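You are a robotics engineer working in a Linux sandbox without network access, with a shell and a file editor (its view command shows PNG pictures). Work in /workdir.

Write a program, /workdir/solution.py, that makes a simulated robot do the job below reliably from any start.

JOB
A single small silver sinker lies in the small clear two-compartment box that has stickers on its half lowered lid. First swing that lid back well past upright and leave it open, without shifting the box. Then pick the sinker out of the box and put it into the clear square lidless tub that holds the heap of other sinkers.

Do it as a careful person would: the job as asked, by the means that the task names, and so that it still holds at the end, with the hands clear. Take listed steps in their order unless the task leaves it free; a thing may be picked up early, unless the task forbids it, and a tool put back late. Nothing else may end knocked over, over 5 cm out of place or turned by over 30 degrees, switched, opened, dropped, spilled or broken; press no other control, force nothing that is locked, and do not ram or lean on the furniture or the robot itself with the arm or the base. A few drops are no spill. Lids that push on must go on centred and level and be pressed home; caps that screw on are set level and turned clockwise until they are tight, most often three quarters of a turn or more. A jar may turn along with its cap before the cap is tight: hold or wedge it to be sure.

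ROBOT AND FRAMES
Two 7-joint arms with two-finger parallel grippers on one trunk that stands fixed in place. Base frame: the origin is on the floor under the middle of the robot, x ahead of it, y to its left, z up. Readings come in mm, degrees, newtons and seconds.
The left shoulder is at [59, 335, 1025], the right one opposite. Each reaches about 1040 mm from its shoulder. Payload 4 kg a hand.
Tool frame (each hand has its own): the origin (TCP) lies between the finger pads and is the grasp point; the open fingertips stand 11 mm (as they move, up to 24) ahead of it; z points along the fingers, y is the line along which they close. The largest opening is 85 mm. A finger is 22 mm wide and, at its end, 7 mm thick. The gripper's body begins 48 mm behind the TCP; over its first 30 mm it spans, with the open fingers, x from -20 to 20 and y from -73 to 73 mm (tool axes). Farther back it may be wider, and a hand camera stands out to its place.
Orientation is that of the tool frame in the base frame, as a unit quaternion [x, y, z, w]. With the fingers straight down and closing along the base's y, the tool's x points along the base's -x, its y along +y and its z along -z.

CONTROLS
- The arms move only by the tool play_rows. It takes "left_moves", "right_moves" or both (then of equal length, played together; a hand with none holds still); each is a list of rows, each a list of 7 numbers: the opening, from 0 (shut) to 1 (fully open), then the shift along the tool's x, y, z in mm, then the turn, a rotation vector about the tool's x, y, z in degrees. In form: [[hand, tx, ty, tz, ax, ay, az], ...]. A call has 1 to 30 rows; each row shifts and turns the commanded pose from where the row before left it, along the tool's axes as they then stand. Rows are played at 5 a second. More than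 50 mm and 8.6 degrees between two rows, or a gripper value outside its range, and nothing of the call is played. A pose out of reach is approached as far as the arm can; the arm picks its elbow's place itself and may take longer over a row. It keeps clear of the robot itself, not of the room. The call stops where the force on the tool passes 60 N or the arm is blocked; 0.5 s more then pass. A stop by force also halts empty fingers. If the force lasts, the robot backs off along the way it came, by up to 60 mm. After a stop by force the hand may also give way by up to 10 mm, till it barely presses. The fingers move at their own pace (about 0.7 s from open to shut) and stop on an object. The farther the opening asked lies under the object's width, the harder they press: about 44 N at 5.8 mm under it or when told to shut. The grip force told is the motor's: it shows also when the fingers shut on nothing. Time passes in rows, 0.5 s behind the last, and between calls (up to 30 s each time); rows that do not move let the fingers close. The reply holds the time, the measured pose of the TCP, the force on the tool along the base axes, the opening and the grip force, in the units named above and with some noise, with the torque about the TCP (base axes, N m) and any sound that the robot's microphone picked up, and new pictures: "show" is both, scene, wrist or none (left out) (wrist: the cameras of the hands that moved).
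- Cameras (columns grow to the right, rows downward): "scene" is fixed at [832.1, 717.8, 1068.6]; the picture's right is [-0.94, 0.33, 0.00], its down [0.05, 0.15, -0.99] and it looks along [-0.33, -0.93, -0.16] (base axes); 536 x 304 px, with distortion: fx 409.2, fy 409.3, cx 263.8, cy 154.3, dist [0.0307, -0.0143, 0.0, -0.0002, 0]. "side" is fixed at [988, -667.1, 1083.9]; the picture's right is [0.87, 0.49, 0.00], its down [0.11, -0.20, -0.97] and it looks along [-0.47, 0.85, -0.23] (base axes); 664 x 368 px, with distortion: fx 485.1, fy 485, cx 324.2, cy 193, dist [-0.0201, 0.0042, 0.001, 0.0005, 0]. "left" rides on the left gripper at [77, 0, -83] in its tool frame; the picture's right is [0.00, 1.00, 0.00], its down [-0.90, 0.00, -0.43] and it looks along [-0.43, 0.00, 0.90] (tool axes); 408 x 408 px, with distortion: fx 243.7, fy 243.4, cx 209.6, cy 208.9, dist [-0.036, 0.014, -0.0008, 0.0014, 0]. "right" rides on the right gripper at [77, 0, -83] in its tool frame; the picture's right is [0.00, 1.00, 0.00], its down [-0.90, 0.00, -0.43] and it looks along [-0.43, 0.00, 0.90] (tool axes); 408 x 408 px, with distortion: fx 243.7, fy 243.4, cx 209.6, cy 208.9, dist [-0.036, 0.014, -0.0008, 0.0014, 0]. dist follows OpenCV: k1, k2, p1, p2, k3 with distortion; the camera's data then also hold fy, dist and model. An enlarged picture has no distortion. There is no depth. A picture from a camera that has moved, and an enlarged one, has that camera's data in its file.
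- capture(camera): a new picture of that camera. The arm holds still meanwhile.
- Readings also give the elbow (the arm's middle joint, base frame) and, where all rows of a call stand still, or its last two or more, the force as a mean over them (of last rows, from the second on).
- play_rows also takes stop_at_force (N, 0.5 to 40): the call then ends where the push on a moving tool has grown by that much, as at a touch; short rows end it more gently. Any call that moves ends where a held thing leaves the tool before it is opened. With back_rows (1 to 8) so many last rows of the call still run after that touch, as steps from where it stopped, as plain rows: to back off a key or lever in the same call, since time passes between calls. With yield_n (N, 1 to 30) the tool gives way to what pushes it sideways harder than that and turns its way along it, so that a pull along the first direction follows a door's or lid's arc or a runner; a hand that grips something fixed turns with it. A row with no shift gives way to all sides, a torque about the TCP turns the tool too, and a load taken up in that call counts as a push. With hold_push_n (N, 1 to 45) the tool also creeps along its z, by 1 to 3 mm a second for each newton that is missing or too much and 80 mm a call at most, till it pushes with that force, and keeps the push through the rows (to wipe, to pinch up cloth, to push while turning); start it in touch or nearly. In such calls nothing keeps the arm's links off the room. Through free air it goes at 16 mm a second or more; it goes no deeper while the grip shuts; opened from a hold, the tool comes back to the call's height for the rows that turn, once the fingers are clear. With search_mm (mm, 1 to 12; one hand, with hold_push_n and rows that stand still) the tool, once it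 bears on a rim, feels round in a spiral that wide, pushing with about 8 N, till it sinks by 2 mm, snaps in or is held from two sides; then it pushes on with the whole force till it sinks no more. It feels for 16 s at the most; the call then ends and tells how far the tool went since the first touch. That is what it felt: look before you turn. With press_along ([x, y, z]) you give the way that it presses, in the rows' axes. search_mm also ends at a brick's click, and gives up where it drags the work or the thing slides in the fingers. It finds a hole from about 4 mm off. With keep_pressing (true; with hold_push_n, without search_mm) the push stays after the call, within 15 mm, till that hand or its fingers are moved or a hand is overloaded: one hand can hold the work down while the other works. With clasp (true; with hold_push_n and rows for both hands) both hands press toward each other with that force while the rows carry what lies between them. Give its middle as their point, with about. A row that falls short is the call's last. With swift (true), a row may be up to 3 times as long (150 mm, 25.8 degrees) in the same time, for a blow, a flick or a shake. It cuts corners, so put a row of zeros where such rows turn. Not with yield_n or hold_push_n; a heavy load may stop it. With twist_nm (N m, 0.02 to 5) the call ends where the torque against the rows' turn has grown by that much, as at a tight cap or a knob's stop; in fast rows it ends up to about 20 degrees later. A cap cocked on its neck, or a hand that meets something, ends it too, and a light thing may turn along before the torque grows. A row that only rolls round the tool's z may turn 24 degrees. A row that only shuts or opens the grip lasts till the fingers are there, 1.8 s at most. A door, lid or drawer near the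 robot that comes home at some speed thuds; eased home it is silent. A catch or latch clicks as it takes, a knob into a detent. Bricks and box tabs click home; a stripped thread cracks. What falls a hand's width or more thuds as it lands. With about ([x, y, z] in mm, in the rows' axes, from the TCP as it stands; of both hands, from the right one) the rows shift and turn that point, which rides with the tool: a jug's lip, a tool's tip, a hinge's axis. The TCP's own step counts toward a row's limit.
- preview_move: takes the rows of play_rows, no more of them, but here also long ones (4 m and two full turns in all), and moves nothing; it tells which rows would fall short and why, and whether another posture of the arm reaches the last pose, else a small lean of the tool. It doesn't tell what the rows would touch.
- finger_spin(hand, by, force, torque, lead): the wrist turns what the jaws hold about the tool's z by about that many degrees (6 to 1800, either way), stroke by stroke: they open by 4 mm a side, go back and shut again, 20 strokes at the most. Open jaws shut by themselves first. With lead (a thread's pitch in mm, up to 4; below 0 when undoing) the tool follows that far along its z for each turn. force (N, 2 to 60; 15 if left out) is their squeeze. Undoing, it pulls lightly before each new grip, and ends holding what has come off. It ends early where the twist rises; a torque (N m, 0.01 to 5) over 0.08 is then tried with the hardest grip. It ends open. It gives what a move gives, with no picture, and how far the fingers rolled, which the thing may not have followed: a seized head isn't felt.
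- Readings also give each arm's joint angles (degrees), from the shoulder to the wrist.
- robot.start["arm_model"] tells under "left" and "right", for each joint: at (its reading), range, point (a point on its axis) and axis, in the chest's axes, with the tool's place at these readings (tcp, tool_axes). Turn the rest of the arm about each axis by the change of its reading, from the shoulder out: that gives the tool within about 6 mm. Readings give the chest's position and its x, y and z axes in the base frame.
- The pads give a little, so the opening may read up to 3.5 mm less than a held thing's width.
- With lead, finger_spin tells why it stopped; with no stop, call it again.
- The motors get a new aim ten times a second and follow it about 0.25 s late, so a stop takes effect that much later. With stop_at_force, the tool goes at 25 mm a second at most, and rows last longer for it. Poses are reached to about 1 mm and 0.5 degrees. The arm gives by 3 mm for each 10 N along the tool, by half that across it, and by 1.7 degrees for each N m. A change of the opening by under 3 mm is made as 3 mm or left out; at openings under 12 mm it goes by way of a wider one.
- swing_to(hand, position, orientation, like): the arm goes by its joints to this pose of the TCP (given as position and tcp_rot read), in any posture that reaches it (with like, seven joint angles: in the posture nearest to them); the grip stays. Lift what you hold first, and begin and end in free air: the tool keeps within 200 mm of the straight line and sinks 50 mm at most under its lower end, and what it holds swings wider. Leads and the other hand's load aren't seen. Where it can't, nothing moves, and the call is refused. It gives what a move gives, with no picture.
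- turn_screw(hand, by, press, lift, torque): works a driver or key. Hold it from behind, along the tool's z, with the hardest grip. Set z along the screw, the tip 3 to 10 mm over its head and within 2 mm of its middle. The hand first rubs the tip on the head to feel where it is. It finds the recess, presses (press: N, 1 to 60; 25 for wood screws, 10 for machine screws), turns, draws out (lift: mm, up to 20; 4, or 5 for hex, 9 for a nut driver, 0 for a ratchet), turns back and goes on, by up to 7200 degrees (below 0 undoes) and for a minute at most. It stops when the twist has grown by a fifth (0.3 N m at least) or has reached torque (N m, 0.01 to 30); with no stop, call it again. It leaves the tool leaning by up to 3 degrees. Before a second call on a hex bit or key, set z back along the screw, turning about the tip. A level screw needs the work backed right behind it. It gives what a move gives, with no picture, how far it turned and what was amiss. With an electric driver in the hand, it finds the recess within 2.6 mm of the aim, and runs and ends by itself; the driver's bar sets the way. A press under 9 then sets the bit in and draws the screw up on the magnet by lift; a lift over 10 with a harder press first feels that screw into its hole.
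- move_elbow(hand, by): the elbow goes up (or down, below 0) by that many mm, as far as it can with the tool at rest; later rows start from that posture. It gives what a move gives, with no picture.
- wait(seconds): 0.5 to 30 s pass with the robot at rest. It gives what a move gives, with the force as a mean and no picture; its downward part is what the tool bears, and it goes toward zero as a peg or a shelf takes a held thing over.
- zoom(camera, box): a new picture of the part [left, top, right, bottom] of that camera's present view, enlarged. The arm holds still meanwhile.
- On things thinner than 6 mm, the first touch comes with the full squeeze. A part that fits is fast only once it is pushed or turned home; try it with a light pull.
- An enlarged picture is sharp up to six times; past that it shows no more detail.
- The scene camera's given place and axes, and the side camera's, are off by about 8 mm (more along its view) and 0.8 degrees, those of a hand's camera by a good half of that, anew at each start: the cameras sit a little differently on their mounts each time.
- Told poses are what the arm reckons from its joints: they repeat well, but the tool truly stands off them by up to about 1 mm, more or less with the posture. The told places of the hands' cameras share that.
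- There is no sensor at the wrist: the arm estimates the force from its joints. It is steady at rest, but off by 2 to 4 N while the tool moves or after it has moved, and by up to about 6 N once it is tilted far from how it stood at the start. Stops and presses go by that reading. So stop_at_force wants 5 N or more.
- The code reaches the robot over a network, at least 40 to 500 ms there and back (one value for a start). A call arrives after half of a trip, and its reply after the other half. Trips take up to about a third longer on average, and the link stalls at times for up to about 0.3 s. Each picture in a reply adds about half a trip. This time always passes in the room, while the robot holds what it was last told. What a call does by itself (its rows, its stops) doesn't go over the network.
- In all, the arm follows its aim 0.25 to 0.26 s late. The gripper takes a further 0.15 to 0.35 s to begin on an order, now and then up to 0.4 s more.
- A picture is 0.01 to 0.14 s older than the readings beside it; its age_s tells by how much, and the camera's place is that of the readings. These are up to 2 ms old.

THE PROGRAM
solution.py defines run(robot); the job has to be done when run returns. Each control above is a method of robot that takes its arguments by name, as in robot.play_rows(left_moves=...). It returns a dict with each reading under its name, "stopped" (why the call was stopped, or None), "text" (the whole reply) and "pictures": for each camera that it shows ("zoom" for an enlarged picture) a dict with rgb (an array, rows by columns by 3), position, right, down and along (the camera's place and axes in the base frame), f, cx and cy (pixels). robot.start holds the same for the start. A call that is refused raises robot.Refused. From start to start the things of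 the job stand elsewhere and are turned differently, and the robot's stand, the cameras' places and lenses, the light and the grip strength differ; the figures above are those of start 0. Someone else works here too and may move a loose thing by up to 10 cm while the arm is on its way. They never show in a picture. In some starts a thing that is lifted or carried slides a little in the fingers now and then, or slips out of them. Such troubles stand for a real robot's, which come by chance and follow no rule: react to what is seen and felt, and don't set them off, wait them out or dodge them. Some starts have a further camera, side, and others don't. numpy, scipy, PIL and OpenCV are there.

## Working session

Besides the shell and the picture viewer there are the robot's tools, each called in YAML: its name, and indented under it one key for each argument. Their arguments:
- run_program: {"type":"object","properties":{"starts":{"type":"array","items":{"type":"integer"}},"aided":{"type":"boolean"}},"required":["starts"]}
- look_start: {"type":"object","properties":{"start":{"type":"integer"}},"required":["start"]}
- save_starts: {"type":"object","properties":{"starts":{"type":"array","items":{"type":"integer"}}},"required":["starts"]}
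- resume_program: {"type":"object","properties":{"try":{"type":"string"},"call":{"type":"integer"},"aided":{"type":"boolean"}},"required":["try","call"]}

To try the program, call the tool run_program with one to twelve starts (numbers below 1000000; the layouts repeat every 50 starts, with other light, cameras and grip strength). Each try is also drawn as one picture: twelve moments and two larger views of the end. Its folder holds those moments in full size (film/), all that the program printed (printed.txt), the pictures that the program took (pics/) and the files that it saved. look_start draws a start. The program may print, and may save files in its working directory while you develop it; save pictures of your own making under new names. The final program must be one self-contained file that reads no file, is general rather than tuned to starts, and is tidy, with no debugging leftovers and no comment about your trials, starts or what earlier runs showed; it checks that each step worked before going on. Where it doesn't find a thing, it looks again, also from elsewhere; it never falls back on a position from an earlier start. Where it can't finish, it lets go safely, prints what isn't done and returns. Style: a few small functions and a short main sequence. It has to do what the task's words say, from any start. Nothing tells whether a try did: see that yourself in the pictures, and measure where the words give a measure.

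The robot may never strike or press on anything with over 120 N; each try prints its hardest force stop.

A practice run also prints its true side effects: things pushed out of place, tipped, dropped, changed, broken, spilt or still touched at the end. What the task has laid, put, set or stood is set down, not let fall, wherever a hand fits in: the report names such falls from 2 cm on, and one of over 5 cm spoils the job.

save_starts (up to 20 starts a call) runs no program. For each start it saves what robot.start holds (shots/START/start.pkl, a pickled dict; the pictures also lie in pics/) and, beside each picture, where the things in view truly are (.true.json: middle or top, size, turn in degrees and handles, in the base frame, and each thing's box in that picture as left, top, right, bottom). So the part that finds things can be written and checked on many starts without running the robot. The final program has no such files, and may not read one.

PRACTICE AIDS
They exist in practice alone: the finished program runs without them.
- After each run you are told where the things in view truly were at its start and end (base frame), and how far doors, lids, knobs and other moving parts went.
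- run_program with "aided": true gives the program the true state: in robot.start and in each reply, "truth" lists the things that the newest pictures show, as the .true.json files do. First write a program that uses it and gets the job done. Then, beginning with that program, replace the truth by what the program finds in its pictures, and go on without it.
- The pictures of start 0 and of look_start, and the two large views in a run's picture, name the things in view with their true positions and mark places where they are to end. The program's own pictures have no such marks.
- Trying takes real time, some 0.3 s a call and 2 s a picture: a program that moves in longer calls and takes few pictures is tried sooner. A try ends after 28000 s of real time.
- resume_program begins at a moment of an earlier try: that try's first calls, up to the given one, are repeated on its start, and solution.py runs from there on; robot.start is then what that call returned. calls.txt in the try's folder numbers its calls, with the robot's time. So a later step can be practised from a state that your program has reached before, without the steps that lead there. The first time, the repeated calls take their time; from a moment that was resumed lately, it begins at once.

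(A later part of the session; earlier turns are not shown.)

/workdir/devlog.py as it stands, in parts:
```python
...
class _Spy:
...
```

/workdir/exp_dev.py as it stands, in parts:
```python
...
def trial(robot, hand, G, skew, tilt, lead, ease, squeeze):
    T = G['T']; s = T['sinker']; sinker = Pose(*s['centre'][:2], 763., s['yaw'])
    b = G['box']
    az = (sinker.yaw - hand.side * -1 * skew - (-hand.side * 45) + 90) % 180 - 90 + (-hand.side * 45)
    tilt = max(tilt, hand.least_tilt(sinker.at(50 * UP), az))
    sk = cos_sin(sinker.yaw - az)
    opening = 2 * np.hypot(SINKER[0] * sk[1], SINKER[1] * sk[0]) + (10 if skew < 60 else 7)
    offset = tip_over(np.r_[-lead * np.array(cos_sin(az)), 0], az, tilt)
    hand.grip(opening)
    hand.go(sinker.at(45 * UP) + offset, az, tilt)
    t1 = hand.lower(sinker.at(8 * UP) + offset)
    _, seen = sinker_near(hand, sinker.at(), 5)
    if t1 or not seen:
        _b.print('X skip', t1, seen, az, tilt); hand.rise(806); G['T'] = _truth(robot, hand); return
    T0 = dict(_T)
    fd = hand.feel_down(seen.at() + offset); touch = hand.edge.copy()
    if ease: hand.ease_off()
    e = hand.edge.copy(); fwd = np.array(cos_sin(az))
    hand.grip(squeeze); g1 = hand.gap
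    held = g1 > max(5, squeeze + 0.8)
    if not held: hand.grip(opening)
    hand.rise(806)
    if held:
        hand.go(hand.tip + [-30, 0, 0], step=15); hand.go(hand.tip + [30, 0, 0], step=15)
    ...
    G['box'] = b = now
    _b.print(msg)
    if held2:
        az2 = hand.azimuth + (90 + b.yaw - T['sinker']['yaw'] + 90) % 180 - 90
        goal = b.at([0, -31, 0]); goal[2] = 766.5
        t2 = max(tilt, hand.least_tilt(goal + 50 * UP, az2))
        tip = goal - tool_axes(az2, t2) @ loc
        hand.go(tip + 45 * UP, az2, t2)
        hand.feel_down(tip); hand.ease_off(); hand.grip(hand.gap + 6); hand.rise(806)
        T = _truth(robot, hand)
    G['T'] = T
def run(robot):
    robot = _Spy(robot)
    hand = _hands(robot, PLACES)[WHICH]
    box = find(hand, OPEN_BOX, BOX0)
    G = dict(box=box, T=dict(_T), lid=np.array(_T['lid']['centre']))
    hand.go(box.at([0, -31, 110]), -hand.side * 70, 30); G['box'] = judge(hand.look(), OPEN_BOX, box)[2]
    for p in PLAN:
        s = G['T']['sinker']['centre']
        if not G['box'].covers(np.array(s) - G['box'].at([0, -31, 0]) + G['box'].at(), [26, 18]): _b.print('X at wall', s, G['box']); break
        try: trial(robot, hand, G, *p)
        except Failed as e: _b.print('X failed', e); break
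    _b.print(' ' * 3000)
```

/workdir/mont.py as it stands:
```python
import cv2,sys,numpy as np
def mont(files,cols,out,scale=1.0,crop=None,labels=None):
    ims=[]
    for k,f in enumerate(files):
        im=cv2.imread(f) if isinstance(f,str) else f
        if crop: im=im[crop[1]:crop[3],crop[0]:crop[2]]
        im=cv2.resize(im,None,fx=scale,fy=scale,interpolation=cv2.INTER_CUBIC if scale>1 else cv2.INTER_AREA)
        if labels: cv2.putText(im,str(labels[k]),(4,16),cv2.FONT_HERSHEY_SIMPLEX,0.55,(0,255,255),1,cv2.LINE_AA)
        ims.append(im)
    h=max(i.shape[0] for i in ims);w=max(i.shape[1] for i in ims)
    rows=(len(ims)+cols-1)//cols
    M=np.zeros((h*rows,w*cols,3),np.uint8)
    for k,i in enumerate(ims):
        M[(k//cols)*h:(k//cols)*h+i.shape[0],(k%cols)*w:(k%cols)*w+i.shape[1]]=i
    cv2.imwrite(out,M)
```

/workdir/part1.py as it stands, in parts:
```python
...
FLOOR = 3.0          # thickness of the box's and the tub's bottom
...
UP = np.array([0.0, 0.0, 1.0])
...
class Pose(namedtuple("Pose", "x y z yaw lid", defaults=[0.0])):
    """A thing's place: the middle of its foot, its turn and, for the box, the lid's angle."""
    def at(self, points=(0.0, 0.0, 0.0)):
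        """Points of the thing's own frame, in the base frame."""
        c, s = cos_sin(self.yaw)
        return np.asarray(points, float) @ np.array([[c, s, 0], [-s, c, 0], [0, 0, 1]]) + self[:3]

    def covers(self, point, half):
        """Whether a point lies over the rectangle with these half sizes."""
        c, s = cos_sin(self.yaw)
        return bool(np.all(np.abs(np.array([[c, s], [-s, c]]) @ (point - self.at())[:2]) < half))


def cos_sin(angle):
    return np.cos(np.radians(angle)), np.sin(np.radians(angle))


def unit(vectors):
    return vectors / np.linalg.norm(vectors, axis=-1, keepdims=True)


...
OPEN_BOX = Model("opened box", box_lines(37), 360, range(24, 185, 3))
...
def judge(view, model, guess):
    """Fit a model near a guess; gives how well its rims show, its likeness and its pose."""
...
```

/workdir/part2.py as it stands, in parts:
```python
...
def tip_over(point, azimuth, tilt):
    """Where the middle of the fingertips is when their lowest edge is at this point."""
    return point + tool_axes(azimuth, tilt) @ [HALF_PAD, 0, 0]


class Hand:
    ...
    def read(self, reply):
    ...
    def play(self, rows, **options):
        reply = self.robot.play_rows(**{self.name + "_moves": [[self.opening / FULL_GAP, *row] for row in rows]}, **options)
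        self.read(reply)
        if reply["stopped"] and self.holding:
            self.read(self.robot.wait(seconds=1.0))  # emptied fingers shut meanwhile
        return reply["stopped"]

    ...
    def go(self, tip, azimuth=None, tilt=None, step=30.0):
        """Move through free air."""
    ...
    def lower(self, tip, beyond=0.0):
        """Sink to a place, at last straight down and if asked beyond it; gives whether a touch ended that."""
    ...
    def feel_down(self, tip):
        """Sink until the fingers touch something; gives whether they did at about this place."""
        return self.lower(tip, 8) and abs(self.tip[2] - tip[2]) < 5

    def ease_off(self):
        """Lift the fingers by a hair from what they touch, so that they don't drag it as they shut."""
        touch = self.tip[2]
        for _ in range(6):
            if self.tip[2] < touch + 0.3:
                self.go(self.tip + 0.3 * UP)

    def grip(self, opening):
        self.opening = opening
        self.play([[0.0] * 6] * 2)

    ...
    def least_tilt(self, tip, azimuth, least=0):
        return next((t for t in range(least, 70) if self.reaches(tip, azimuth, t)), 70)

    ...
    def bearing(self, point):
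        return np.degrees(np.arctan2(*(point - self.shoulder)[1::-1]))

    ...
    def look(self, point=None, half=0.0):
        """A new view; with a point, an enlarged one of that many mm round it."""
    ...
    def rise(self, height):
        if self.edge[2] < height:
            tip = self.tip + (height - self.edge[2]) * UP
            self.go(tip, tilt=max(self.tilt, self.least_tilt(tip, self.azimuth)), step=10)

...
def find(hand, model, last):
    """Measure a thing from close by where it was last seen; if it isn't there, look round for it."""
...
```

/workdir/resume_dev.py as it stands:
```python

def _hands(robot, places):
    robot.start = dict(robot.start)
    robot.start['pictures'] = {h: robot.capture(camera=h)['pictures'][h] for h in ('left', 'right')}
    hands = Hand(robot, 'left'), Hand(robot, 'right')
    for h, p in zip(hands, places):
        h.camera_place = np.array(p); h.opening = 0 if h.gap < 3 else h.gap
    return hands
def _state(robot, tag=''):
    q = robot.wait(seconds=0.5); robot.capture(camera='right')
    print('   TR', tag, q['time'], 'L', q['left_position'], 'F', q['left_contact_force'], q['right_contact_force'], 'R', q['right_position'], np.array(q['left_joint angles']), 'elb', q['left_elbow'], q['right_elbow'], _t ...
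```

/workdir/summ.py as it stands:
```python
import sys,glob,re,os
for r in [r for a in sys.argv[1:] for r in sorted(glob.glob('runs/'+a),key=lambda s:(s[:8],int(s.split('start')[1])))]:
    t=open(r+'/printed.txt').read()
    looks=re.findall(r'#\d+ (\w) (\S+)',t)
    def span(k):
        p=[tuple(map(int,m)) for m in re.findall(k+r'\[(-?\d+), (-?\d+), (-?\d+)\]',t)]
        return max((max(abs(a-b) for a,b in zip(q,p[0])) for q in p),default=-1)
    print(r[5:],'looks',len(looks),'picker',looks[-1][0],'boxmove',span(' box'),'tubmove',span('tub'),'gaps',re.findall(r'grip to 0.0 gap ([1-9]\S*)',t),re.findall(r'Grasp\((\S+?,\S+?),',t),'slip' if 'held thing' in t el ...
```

```bash
cd /workdir; grep -v '^\s*$' runs/015_start109/printed.txt | cut -c1-220; cat v/sight.txt; tail -5 runs/015_start109/calls.txt
```

```text
X OK   az  -80 skew  10 tilt 29 lead  1.0( 1.5) touch 762.1 up 0.9 sq 0 gap 7.3 7.3 inpad x 3.4 z 1.5 skew 4 boxmove [ 0.1 -0.1  0.4]
X OK   az  -66 skew  10 tilt 28 lead  1.0( 1.3) touch 761.7 up 0.0 sq 0 gap 7.3 7.3 inpad x 6.0 z 1.8 skew 3 boxmove [2.7 2.3 1.6]
X skip False None -25.0 28
X failed the left hand could not get to [838.  89. 811.]
box wi ok 85 q min 0.48 p10 0.54 med 0.63 max 0.78 err rms [1.9 1.7 1.8 0.3 0.5] max [6.1 5.3 4.8 0.9 2.9]
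box wi ok-part 5 q min 0.23 p10 0.24 med 0.27 max 0.51 err rms [2.4 3.5 4.8 0.7 0.1] max [3.6 4.4 6.5 1.2 0.1]
box wi wrong-part 3 q min 0.26 p10 0.27 med 0.29 max 0.33 
opened ok 63 q min 0.58 p10 0.71 med 0.74 max 0.77 err rms [1.4 1.1 1.3 0.4 5.1] max [3.4 2.7 2.9 1.1 8. ]
opened ok-part 4 q min 0.28 p10 0.30 med 0.40 max 0.51 err rms [ 2.   1.6  1.7  0.4 80. ] max [ 2.6  2.4  2.7  0.7 93.1]
opened wrong-part 35 q min 0.21 p10 0.23 med 0.25 max 0.31 
tub of ok 74 q min 0.42 p10 0.56 med 0.67 max 0.76 err rms [1.7 1.4 1.5 0.5 0. ] max [5.3 4.  4.6 1.3 0. ]
tub of ok-part 12 q min 0.19 p10 0.20 med 0.26 max 0.59 err rms [2.1 2.3 1.9 0.7 0. ] max [5.4 4.7 3.6 1.3 0. ]
tub of wrong-part 109 q min 0.04 p10 0.12 med 0.16 max 0.24 
('010_start21', 6, 'find<move_sink', 'opened', 'wrong-part') 0.28 [ -17.5 -225.7    2.7   12.3  -71.6]
('010_start23', 1, 'survey<run<run', 'box wi', 'wrong-part') 0.33 [-104.6 -359.1    2.1  -12.6  -20.9]
('010_start29', 6, 'find<move_sink', 'opened', 'wrong-part') 0.29 [  -5.7 -281.2    1.5  167.6   18.7]
('010_start30', 0, 'survey<run<run', 'tub of', 'ok') 0.42 [-0.4  1.1  4.5  0.1  0. ]
('011_start113', 6, 'find<move_sink', 'opened', 'wrong-part') 0.29 [ -72.1 -330.6    6.9   -3.2  -74.8]
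('011_start22', 1, 'survey<run<run', 'box wi', 'wrong-part') 0.29 [ -77.3 -177.7   -1.8 -122.6   18.1]
('011_start22', 6, 'find<move_sink', 'opened', 'wrong-part') 0.28 [ -98.4 -215.2    1.9   57.7  -64.5]
('011_start31', 6, 'find<move_sink', 'opened', 'wrong-part') 0.3 [ -13.4 -194.6    7.  -165.8   14.5]
('009_start12', 6, 'find<move_sink', 'opened', 'wrong-part') 0.31 [ -60.9 -291.8    2.1    1.7  -73.1]
('009_start17', 6, 'find<move_sink', 'opened', 'wrong-part') 0.29 [  -0.5 -290.4    5.5  -18.4  -76.6]
('009_start18', 6, 'find<move_sink', 'opened', 'wrong-part') 0.3 [  42.4 -314.4    1.5 -179.1   11.5]
('009_start19', 6, 'find<move_sink', 'opened', 'wrong-part') 0.3 [ -22.2 -210.3    1.6 -111.9  -54.5]
('009_start20', 6, 'find<move_sink', 'opened', 'wrong-part') 0.29 [  13.3 -215.4    8.3  152.7    3.9]
('009_start9', 7, 'find<move_sink', 'opened', 'wrong-part') 0.28 [ -51.9 -190.2    2.7 -136.5  -61.2]
('009_start9', 8, 'find<move_sink', 'opened', 'wrong-part') 0.31 [ -78.2 -190.6    6.5  -46.2  -76.2]

real	4m6.700s
user	7m13.174s
sys	0m28.753s
105 188.1 s play_rows
106 189.3 s play_rows
107 190.5 s wait
108 190.6 s zoom
109 191.9 s play_rows
```

```bash
cd /workdir; cat > nudge_dev.py <<'E'

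import builtins as _b
def print(*a, **k): pass
def _where(robot, hand, tag):
    robot.capture(camera=hand.name); T = dict(_T); t = _S.get('t')
    if 'sinker' not in T or 'box' not in T:
        robot.capture(camera='scene'); T = {**_T, **T}
    _b.print('X', tag, t, hand.edge, {k: (v['centre'], v.get('yaw')) for k, v in T.items() if k in ('sinker', 'box')})
    return T
def run(robot):
    robot = _Spy(robot)
    hand = _hands(robot, PLACES)[WHICH]
    hand.rise(850)
    box = find(hand, OPEN_BOX, BOX0)
    T = _where(robot, hand, 'start')
    hand.grip(0)
    for d in PLAN:
        mid = box.at([0, -31, FLOOR]); s = np.array(T['sinker']['centre']); way = unit((mid - s) * [1, 1, 0])
        az = hand.bearing(mid); tilt = hand.least_tilt(mid + 50 * UP, az)
        tip = tip_over(mid + 12 * way - 11 * np.r_[cos_sin(az), 0], az, tilt)
        hand.go(tip + 45 * UP, az, tilt)
        ok = hand.feel_down(tip)
        T = _where(robot, hand, 'down %s tilt %d' % (ok, tilt))
        hand.play([np.r_[hand.axes.T @ (d * way), 0, 0, 0].tolist()])
        for i in range(3):
            T = {**T, **_where(robot, hand, 'nudged %s' % d)}; hand.read(robot.wait(seconds=1.0))
        hand.rise(830)
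        T = {**T, **_where(robot, hand, 'up')}
        box = judge(hand.look(), OPEN_BOX, box)[2]
        if np.hypot(*(mid - T['sinker']['centre'])[:2]) < 25: break
    _b.print(' ' * 3000)
E
cat > tmp_dev.py <<'E'
PLACES = [[76.8, 5.5, -91.4], [74.7, -3.9, -78.]]; WHICH = 0; BOX0 = Pose(800.6, 126.7, 759.2, 0.8, 160)
PLAN = [2, 3, 5, 8]
E
cat part1.py part2.py devlog.py resume_dev.py nudge_dev.py tmp_dev.py > solution.py
```

```text
(no output)
```

resume_program:
  try: "015_start109"
  call: 109
  aided: true

```text
start 109: the program ran to its end; ended at 281 s after 68 calls; force stops 0; side effects: none; picture: runs/016_start109/film.png
truly, at the start (base frame, mm): labelled sorting box lid middle [817.0, 120.0, 826.0], turned to 44.9 degrees (shut 0.0, open 182.0); spare sinker middle [800.0, 87.0, 767.0], turned -90.0 degrees; sinker tub middle [732.0, -82.0, 778.0], turned 134.0 degrees; sinker middle [696.0, -109.0, 767.0], turned 123.0 degrees; sinker middle [706.0, -117.0, 767.0], turned -156.0 degrees; sinker middle [712.0, -127.0, 767.0], turned 173.0 degrees; sinker middle [706.0, -103.0, 767.0], turned -76.0 degrees; sinker middle [702.0, -89.0, 767.0], turned -13.0 degrees; sinker middle [704.0, -81.0, 767.0], turned -33.0 degrees; sinker middle [721.0, -108.0, 767.0], turned 146.0 degrees; sinker middle [730.0, -129.0, 767.0], turned 6.0 degrees; sinker middle [719.0, -98.0, 767.0], turned -29.0 degrees; sinker middle [732.0, -118.0, 767.0], turned 30.0 degrees; sinker middle [710.0, -72.0, 767.0], turned -61.0 degrees; sinker middle [723.0, -88.0, 767.0], turned 119.0 degrees; sinker middle [746.0, -130.0, 767.0], turned 22.0 degrees
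truly, at the end (base frame, mm): labelled sorting box lid middle [885.0, 125.0, 801.0], turned to 160.0 degrees (shut 0.0, open 182.0); spare sinker middle [828.0, 101.0, 767.0], turned 141.0 degrees; sinker tub middle [732.0, -82.0, 778.0], turned 134.0 degrees; labelled sorting box middle [794.0, 124.0, 775.0], turned -89.0 degrees; sinker middle [753.0, -37.0, 767.0], turned -144.0 degrees; sinker middle [738.0, -40.0, 767.0], turned 117.0 degrees; sinker middle [770.0, -49.0, 767.0], turned 163.0 degrees; sinker middle [758.0, -48.0, 767.0], turned -74.0 degrees; sinker middle [727.0, -45.0, 767.0], turned -65.0 degrees; sinker middle [769.0, -60.0, 767.0], turned 7.0 degrees; sinker middle [752.0, -59.0, 767.0], turned -52.0 degrees; sinker middle [739.0, -58.0, 767.0], turned 130.0 degrees; sinker middle [724.0, -58.0, 767.0], turned -58.0 degrees; sinker middle [776.0, -70.0, 767.0], turned 59.0 degrees; sinker middle [761.0, -70.0, 767.0], turned 162.0 degrees; sinker middle [712.0, -59.0, 767.0], turned 116.0 degrees
truly, parts that move: labelled sorting box lid turns from 0 (shut) to 182 (open) degrees: 44.9 at the start, 44.9 to 160 on the way, 160 at the end
```

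```bash
cd /workdir; grep -v '^\s*$' runs/016_start109/printed.txt | cut -c1-200; ls runs/016_start109/pics | wc -l; python - <<'E'
import glob,cv2
from mont import mont
f=sorted(glob.glob('runs/015_start109/pics/*.png')); print([x.split('/')[-1] for x in f])
mont([cv2.resize(cv2.imread(x),(408,408)) for x in f[-12:]],4,'v/a.png',1.0,labels=[x.split('/')[-1] for x in f[-12:]])
E
```

```text
X start 196.8 [729.1 153.2 883.3] {'sinker': ([837.0, 106.0, 767.0], 143.0), 'box': ([801.0, 127.0, 775.0], -89.0)}
X down True tilt 12 210.3 [779.2  96.9 761.5] {'sinker': ([837.0, 105.0, 767.0], 143.0), 'box': ([801.0, 127.0, 775.0], -89.0)}
X nudged 2 211.3 [777.   97.  761.3] {'sinker': ([836.0, 105.0, 767.0], 142.0), 'box': ([800.0, 127.0, 775.0], -89.0)}
X nudged 2 213.1 [776.8  96.7 761.3] {'sinker': ([836.0, 105.0, 767.0], 142.0), 'box': ([800.0, 127.0, 775.0], -89.0)}
X nudged 2 214.9 [776.8  96.7 761.3] {'sinker': ([836.0, 105.0, 767.0], 142.0), 'box': ([800.0, 127.0, 775.0], -89.0)}
X up 218.7 [776.3  95.4 830. ] {'sinker': ([836.0, 105.0, 767.0], 142.0), 'box': ([800.0, 127.0, 775.0], -89.0)}
X down True tilt 12 229.8 [780.7  96.3 761.6] {'sinker': ([836.0, 104.0, 767.0], 142.0), 'box': ([801.0, 126.0, 775.0], -89.0)}
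X nudged 3 230.8 [777.3  94.9 761.4] {'sinker': ([836.0, 104.0, 767.0], 142.0), 'box': ([800.0, 126.0, 775.0], -89.0)}
X nudged 3 232.7 [777.6  94.9 761.4] {'sinker': ([836.0, 104.0, 767.0], 142.0), 'box': ([800.0, 126.0, 775.0], -89.0)}
X nudged 3 234.5 [777.6  94.8 761.4] {'sinker': ([836.0, 104.0, 767.0], 142.0), 'box': ([800.0, 126.0, 775.0], -89.0)}
X up 238.3 [776.4  94.9 829.6] {'sinker': ([836.0, 104.0, 767.0], 142.0), 'box': ([800.0, 126.0, 775.0], -89.0)}
X down True tilt 12 249.4 [778.9  96.  761.3] {'sinker': ([836.0, 104.0, 767.0], 142.0), 'box': ([800.0, 126.0, 775.0], -89.0)}
X nudged 5 251.1 [773.6  93.5 761.6] {'sinker': ([833.0, 103.0, 767.0], 142.0), 'box': ([798.0, 125.0, 775.0], -89.0)}
X nudged 5 253.0 [773.7  93.7 761.5] {'sinker': ([833.0, 103.0, 767.0], 142.0), 'box': ([798.0, 125.0, 775.0], -89.0)}
X nudged 5 254.8 [773.7  93.7 761.5] {'sinker': ([833.0, 103.0, 767.0], 142.0), 'box': ([798.0, 125.0, 775.0], -89.0)}
X up 259.4 [773.7  94.8 829.7] {'sinker': ([833.0, 103.0, 767.0], 142.0), 'box': ([798.0, 125.0, 775.0], -89.0)}
X down True tilt 11 270.4 [774.9  94.5 761.3] {'sinker': ([833.0, 103.0, 767.0], 142.0), 'box': ([798.0, 125.0, 775.0], -89.0)}
X nudged 8 272.1 [767.1  91.7 761.3] {'sinker': ([828.0, 101.0, 767.0], 141.0), 'box': ([794.0, 124.0, 775.0], -89.0)}
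X nudged 8 274.0 [767.1  91.9 761.3] {'sinker': ([828.0, 101.0, 767.0], 141.0), 'box': ([794.0, 124.0, 775.0], -89.0)}
X nudged 8 275.8 [767.1  91.9 761.3] {'sinker': ([828.0, 101.0, 767.0], 141.0), 'box': ([794.0, 124.0, 775.0], -89.0)}
X up 279.8 [767.5  92.4 830.5] {'sinker': ([828.0, 101.0, 767.0], 141.0), 'box': ([794.0, 124.0, 775.0], -89.0)}
56
['049_left.png', '050_left.png', '051_right.png', '055_left.png', '059_left.png', '065_zoom.png', '078_left.png', '082_left.png', '094_left.png', '102_zoom.png', '110_left.png', '114_left.png', '126_left.png', '134_zoom.png']
```

View /workdir/v/a.png

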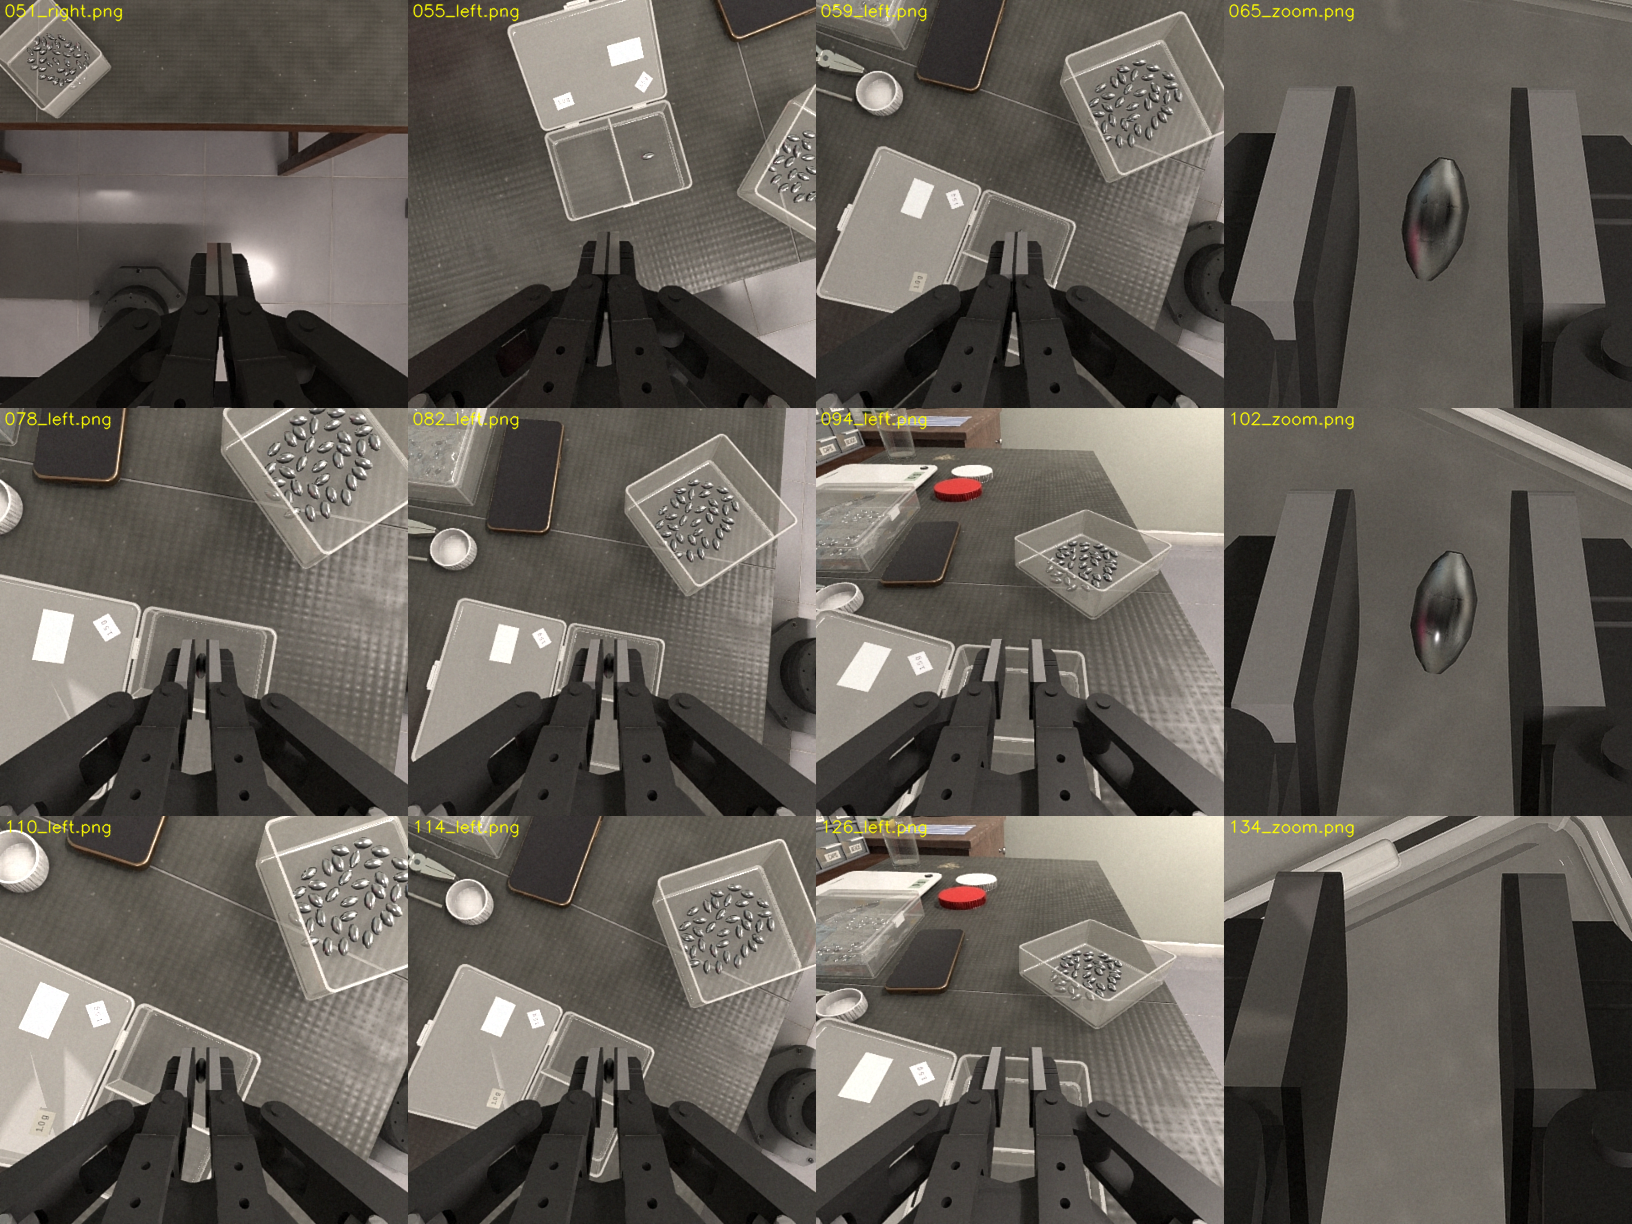

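```bash
cd /workdir; python - <<'E'
s=open('exp_dev.py').read()
s=s.replace("hand.feel_down(tip); hand.ease_off(); hand.grip(hand.gap + 6); hand.rise(806)","hand.feel_down(tip); hand.ease_off(); hand.grip(13); hand.read(robot.wait(seconds=1.5)); hand.rise(806); hand.read(robot.wait(seconds=1.5))")
s=s.replace("        if not G['box'].covers(","        if not G['box'].covers(")
open('exp_dev.py','w').write(s)
E
cat > tmp_dev.py <<'E'
PLACES = [[76.1, 2.9, -82.2], [73.4, -1.6, -85.4]]; WHICH = 1; BOX0 = Pose(699, 20, 760, 0, 160)
PLAN = [(10, 28, l, 1, 0) for l in (0, -1, 1, -2)] + [(40, 13, l, 1, 0) for l in (2, 0, 4)] + [(25, 18, l, 1, 0) for l in (1, 0, 2)] + [(90, 11, l, 1, 0) for l in (3, 5, 1)] + [(65, 11, l, 1, 0) for l in (3, 1)] + [(10, 28, l, 1, 0) for l in (2, -3, 3)]
E
cat part1.py part2.py devlog.py resume_dev.py exp_dev.py tmp_dev.py > solution.py
```

```text
(no output)
```

resume_program:
  try: "014_start133"
  call: 37
  aided: true

```text
start 133: the program ran to its end; ended at 431 s after 220 calls; force stops 0; side effects: spare sinker was let fall 4 cm into its place; picture: runs/017_start133/film.png
truly, at the start (base frame, mm): labelled sorting box lid middle [717.0, 20.0, 826.0], turned to 44.9 degrees (shut 0.0, open 182.0); spare sinker middle [700.0, -13.0, 767.0], turned -90.0 degrees; sinker tub middle [588.0, -255.0, 778.0], turned 0.0 degrees; sinker middle [544.0, -232.0, 767.0], turned -112.0 degrees; sinker middle [544.0, -252.0, 767.0], turned -123.0 degrees; sinker middle [555.0, -221.0, 767.0], turned -127.0 degrees; sinker middle [555.0, -243.0, 767.0], turned -39.0 degrees; sinker middle [553.0, -257.0, 767.0], turned -171.0 degrees; sinker middle [554.0, -266.0, 767.0], turned -178.0 degrees; sinker middle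 [563.0, -230.0, 767.0], turned -104.0 degrees; sinker middle [554.0, -282.0, 767.0], turned -76.0 degrees; sinker middle [569.0, -210.0, 767.0], turned 39.0 degrees; sinker middle [566.0, -256.0, 767.0], turned -58.0 degrees; sinker middle [565.0, -279.0, 767.0], turned 67.0 degrees; sinker middle [577.0, -229.0, 767.0], turned 12.0 degrees; sinker middle [575.0, -246.0, 767.0], turned -98.0 degrees
truly, at the end (base frame, mm): labelled sorting box lid middle [792.0, 22.0, 801.0], turned to 159.3 degrees (shut 0.0, open 182.0); spare sinker middle [667.0, -33.0, 767.0], turned 164.0 degrees; sinker tub middle [588.0, -255.0, 778.0], turned 0.0 degrees; labelled sorting box middle [701.0, 22.0, 775.0], turned -90.0 degrees; white bottle cap middle [890.0, -100.0, 766.0], turned -90.0 degrees; sinker middle [593.0, -210.0, 767.0], turned -11.0 degrees; mobile phone middle [836.0, -206.0, 764.0], turned -84.0 degrees; sinker middle [581.0, -212.0, 767.0], turned 70.0 degrees; sinker middle [591.0, -222.0, 767.0], turned 150.0 degrees; sinker middle [603.0, -228.0, 767.0], turned -147.0 degrees; sinker middle [569.0, -210.0, 767.0], turned 39.0 degrees; sinker middle [608.0, -236.0, 767.0], turned -167.0 degrees; sinker middle [577.0, -229.0, 767.0], turned 12.0 degrees; sinker middle [611.0, -246.0, 767.0], turned 166.0 degrees; sinker middle [585.0, -235.0, 767.0], turned -163.0 degrees; sinker middle [555.0, -221.0, 767.0], turned -127.0 degrees
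truly, parts that move: labelled sorting box lid turns from 0 (shut) to 182 (open) degrees: 44.9 at the start, 44.9 to 159.3 on the way, 159.3 at the end
```

```bash
cd /workdir; grep -v '^\s*$' runs/017_start133/printed.txt | cut -c1-200
```

```text
X OK   az   80 skew -10 tilt 28 lead  0.0( 0.3) touch 763.1 up 0.9 sq 0 gap 7.3 7.3 inpad x 2.7 z 1.6 skew -1 boxmove [-0.1  0.  -0.1]
X OK   az   80 skew -10 tilt 28 lead -1.0(-1.0) touch 763.2 up 0.5 sq 0 gap 7.3 7.3 inpad x 2.1 z 2.3 skew -3 boxmove [ 0.4  0.1 -0.3]
X OK   az   79 skew -10 tilt 28 lead  1.0( 1.1) touch 763.1 up 0.8 sq 0 gap 7.7 7.7 inpad x 3.6 z 0.2 skew -6 boxmove [0.4 0.5 0.2]
X OK   az   78 skew -10 tilt 28 lead -2.0(-1.7) touch 763.0 up 1.4 sq 0 gap 7.3 7.3 inpad x -0.1 z 2.1 skew -1 boxmove [0.8 0.4 0.1]
X OK   az   49 skew -40 tilt 13 lead  2.0( 1.9) touch 763.0 up 0.3 sq 0 gap 7.3 7.3 inpad x 7.4 z 1.9 skew 1 boxmove [-1.2  2.  -0.2]
X OK   az   49 skew -40 tilt 13 lead  0.0( 0.1) touch 763.1 up 1.1 sq 0 gap 7.3 7.3 inpad x 1.4 z 1.7 skew -1 boxmove [0.2 0.2 0.3]
X MISS az   50 skew -40 tilt 13 lead  4.0( 3.8) touch 763.1 up 1.3 sq 0 gap 0.0 20.9 boxmove [ 0.7  0.  -0.4]
X DROP az   35 skew -25 tilt 18 lead  1.0( 1.1) touch 763.2 up 1.0 sq 0 gap 7.9 0.0 boxmove [ 0.6  0.8 -0.5]
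X at wall [667.0, -33.0, 767.0] Pose(x=np.float64(701.0732382016274), y=np.float64(22.02817980572142), z=np.float64(760.7972094437049), yaw=np.float64(-0.6907281272758434), lid=171)
```

```bash
cd /workdir; python summ.py '009*' '010*' '011*' '014*' | sed -e 's/.*gaps//' | awk '{printf "%s %s %s; ", $1,$2,$3}'; python - <<'E'
s=open('exp_dev.py').read()
s=s.replace("    fd = hand.feel_down(seen.at() + offset); touch","    if ease == 2:\n        hand.lower(seen.at(3 * UP) + offset); hand.grip(opening - 6); ease = 0\n    fd = hand.feel_down(seen.at() + offset); touch")
s=s.replace("    sk = cos_sin(sinker.yaw - az)\n","    sk = cos_sin(sinker.yaw - az)\n    if lead is None: lead = min(0.35 / max(cos_sin(tilt)[1], 0.05), 6) - 1 + 3 * abs(sk[0] * sk[1])\n")
open('exp_dev.py','w').write(s)
E
cat > tmp_dev.py <<'E'
PLACES = [[76.1, 2.9, -82.2], [73.4, -1.6, -85.4]]; WHICH = 1; BOX0 = Pose(699, 20, 760, 0, 160)
PLAN = [(k, t, None, 2, 0) for i in range(3) for k, t in ((10, 28), (20, 22), (30, 17), (40, 14), (0, 32), (10, 10), (90, 8), (60, 10))]
E
cat part1.py part2.py devlog.py resume_dev.py exp_dev.py tmp_dev.py > solution.py
```

```text
['7.2'] ['-80,29'] ['Done']; ['7.2'] ['-80,29'] ['Done']; ['7.0'] ['-80,30'] ['Done']; ['7.2'] ['80,21'] ['Done']; ['7.3'] ['80,21', '80,23']; ['7.1'] ['80,21'] ['Done']; ['7.3'] ['80,21'] ['Done']; ['7.2'] ['-90,0'] ['Done']; ['7.1'] ['80,21'] ['Done']; ['6.8'] ['80,15'] ['Done']; ['7.1'] ['80,8'] ['Done']; ['7.1'] ['70,30'] slip; ['7.3'] ['80,21'] ['Done']; ['8.5'] ['70,30'] ['Done']; ['7.6'] ['70,29'] ['Done']; Traceback (most recent call last):
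  File "/workdir/summ.py", line 8, in <module>
    print(r[5:],'looks',len(looks),'picker',looks[-1][0],'boxmove',span(' box'),'tubmove',span('tub'),'gaps',re.findall(r'grip to 0.0 gap ([1-9]\S*)',t),re.findall(r'Grasp\((\S+?,\S+?),',t),'slip' if 'held thing' in t else '',re.findall(r'^(Done|Not done.*|The .* hand.*|Traceback)',t,re.M))
                                            ~~~~~^^^^
IndexError: list index out of range
```

resume_program:
  try: "014_start133"
  call: 37
  aided: true

```text
start 133: the program ran to its end; ended at 452 s after 215 calls; force stops 0; side effects: none; picture: runs/018_start133/film.png
truly, at the start (base frame, mm): labelled sorting box lid middle [717.0, 20.0, 826.0], turned to 44.9 degrees (shut 0.0, open 182.0); spare sinker middle [700.0, -13.0, 767.0], turned -90.0 degrees; sinker tub middle [588.0, -255.0, 778.0], turned 0.0 degrees; sinker middle [544.0, -232.0, 767.0], turned -112.0 degrees; sinker middle [544.0, -252.0, 767.0], turned -123.0 degrees; sinker middle [555.0, -221.0, 767.0], turned -127.0 degrees; sinker middle [555.0, -243.0, 767.0], turned -39.0 degrees; sinker middle [553.0, -257.0, 767.0], turned -171.0 degrees; sinker middle [554.0, -266.0, 767.0], turned -178.0 degrees; sinker middle [563.0, -230.0, 767.0], turned -104.0 degrees; sinker middle [554.0, -282.0, 767.0], turned -76.0 degrees; sinker middle [569.0, -210.0, 767.0], turned 39.0 degrees; sinker middle [566.0, -256.0, 767.0], turned -58.0 degrees; sinker middle [565.0, -279.0, 767.0], turned 67.0 degrees; sinker middle [577.0, -229.0, 767.0], turned 12.0 degrees; sinker middle [575.0, -246.0, 767.0], turned -98.0 degrees
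truly, at the end (base frame, mm): labelled sorting box lid middle [791.0, 22.0, 800.0], turned to 160.6 degrees (shut 0.0, open 182.0); spare sinker middle [736.0, -12.0, 767.0], turned -104.0 degrees; sinker tub middle [588.0, -255.0, 778.0], turned 0.0 degrees; labelled sorting box middle [700.0, 21.0, 775.0], turned -90.0 degrees; white bottle cap middle [890.0, -100.0, 766.0], turned -90.0 degrees; sinker middle [593.0, -210.0, 767.0], turned -11.0 degrees; mobile phone middle [836.0, -206.0, 764.0], turned -84.0 degrees; sinker middle [581.0, -212.0, 767.0], turned 70.0 degrees; sinker middle [591.0, -222.0, 767.0], turned 150.0 degrees; sinker middle [603.0, -228.0, 767.0], turned -147.0 degrees; sinker middle [569.0, -210.0, 767.0], turned 39.0 degrees; sinker middle [608.0, -236.0, 767.0], turned -167.0 degrees; sinker middle [577.0, -229.0, 767.0], turned 12.0 degrees; sinker middle [611.0, -246.0, 767.0], turned 166.0 degrees; sinker middle [585.0, -235.0, 767.0], turned -163.0 degrees; sinker middle [555.0, -221.0, 767.0], turned -127.0 degrees
truly, parts that move: labelled sorting box lid turns from 0 (shut) to 182 (open) degrees: 44.9 at the start, 44.9 to 160.6 on the way, 160.6 at the end
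```

```bash
cd /workdir; grep -v '^\s*$' runs/018_start133/printed.txt | cut -c1-160
```

```text
X OK   az   80 skew -10 tilt 28 lead  0.3( 0.5) touch 763.1 up 0.0 sq 0 gap 7.7 7.7 inpad x 3.2 z 2.5 skew 3 boxmove [-0.6 -0.   0.1]
X OK   az   71 skew -20 tilt 22 lead  0.9( 0.4) touch 763.3 up 0.0 sq 0 gap 7.7 7.3 inpad x 1.9 z 2.7 skew 2 boxmove [ 0.2  0.4 -0. ]
X OK   az   60 skew -30 tilt 17 lead  1.5( 1.6) touch 763.3 up 0.0 sq 0 gap 7.9 7.9 inpad x 4.1 z 2.0 skew -16 boxmove [ 0.2  0.6 -0.1]
X OK   az   33 skew -40 tilt 14 lead  1.9( 1.0) touch 763.1 up 0.0 sq 0 gap 8.4 8.4 inpad x 3.2 z 2.6 skew -19 boxmove [0.8 0.4 0.2]
X OK   az   88 skew   0 tilt 32 lead -0.3( 0.5) touch 763.0 up 0.0 sq 0 gap 7.3 7.3 inpad x 3.0 z 2.2 skew 0 boxmove [-0.1 -0.7 -0.5]
X OK   az   79 skew -10 tilt 10 lead  1.5( 1.7) touch 763.2 up 0.0 sq 0 gap 7.7 7.7 inpad x 3.8 z 2.5 skew 3 boxmove [0.3 1.6 0.2]
X OK   az    1 skew -90 tilt  8 lead  1.5( 2.0) touch 763.3 up 0.0 sq 0 gap 14.3 14.3 inpad x 4.5 z 2.1 skew -89 boxmove [2.  0.8 0.5]
X skip False None 31.0 10
X at wall [736.0, -12.0, 767.0] Pose(x=np.float64(702.3468063316909), y=np.float64(21.049292552870806), z=np.float64(761.8533902611692), yaw=np.float64(0.528805
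```

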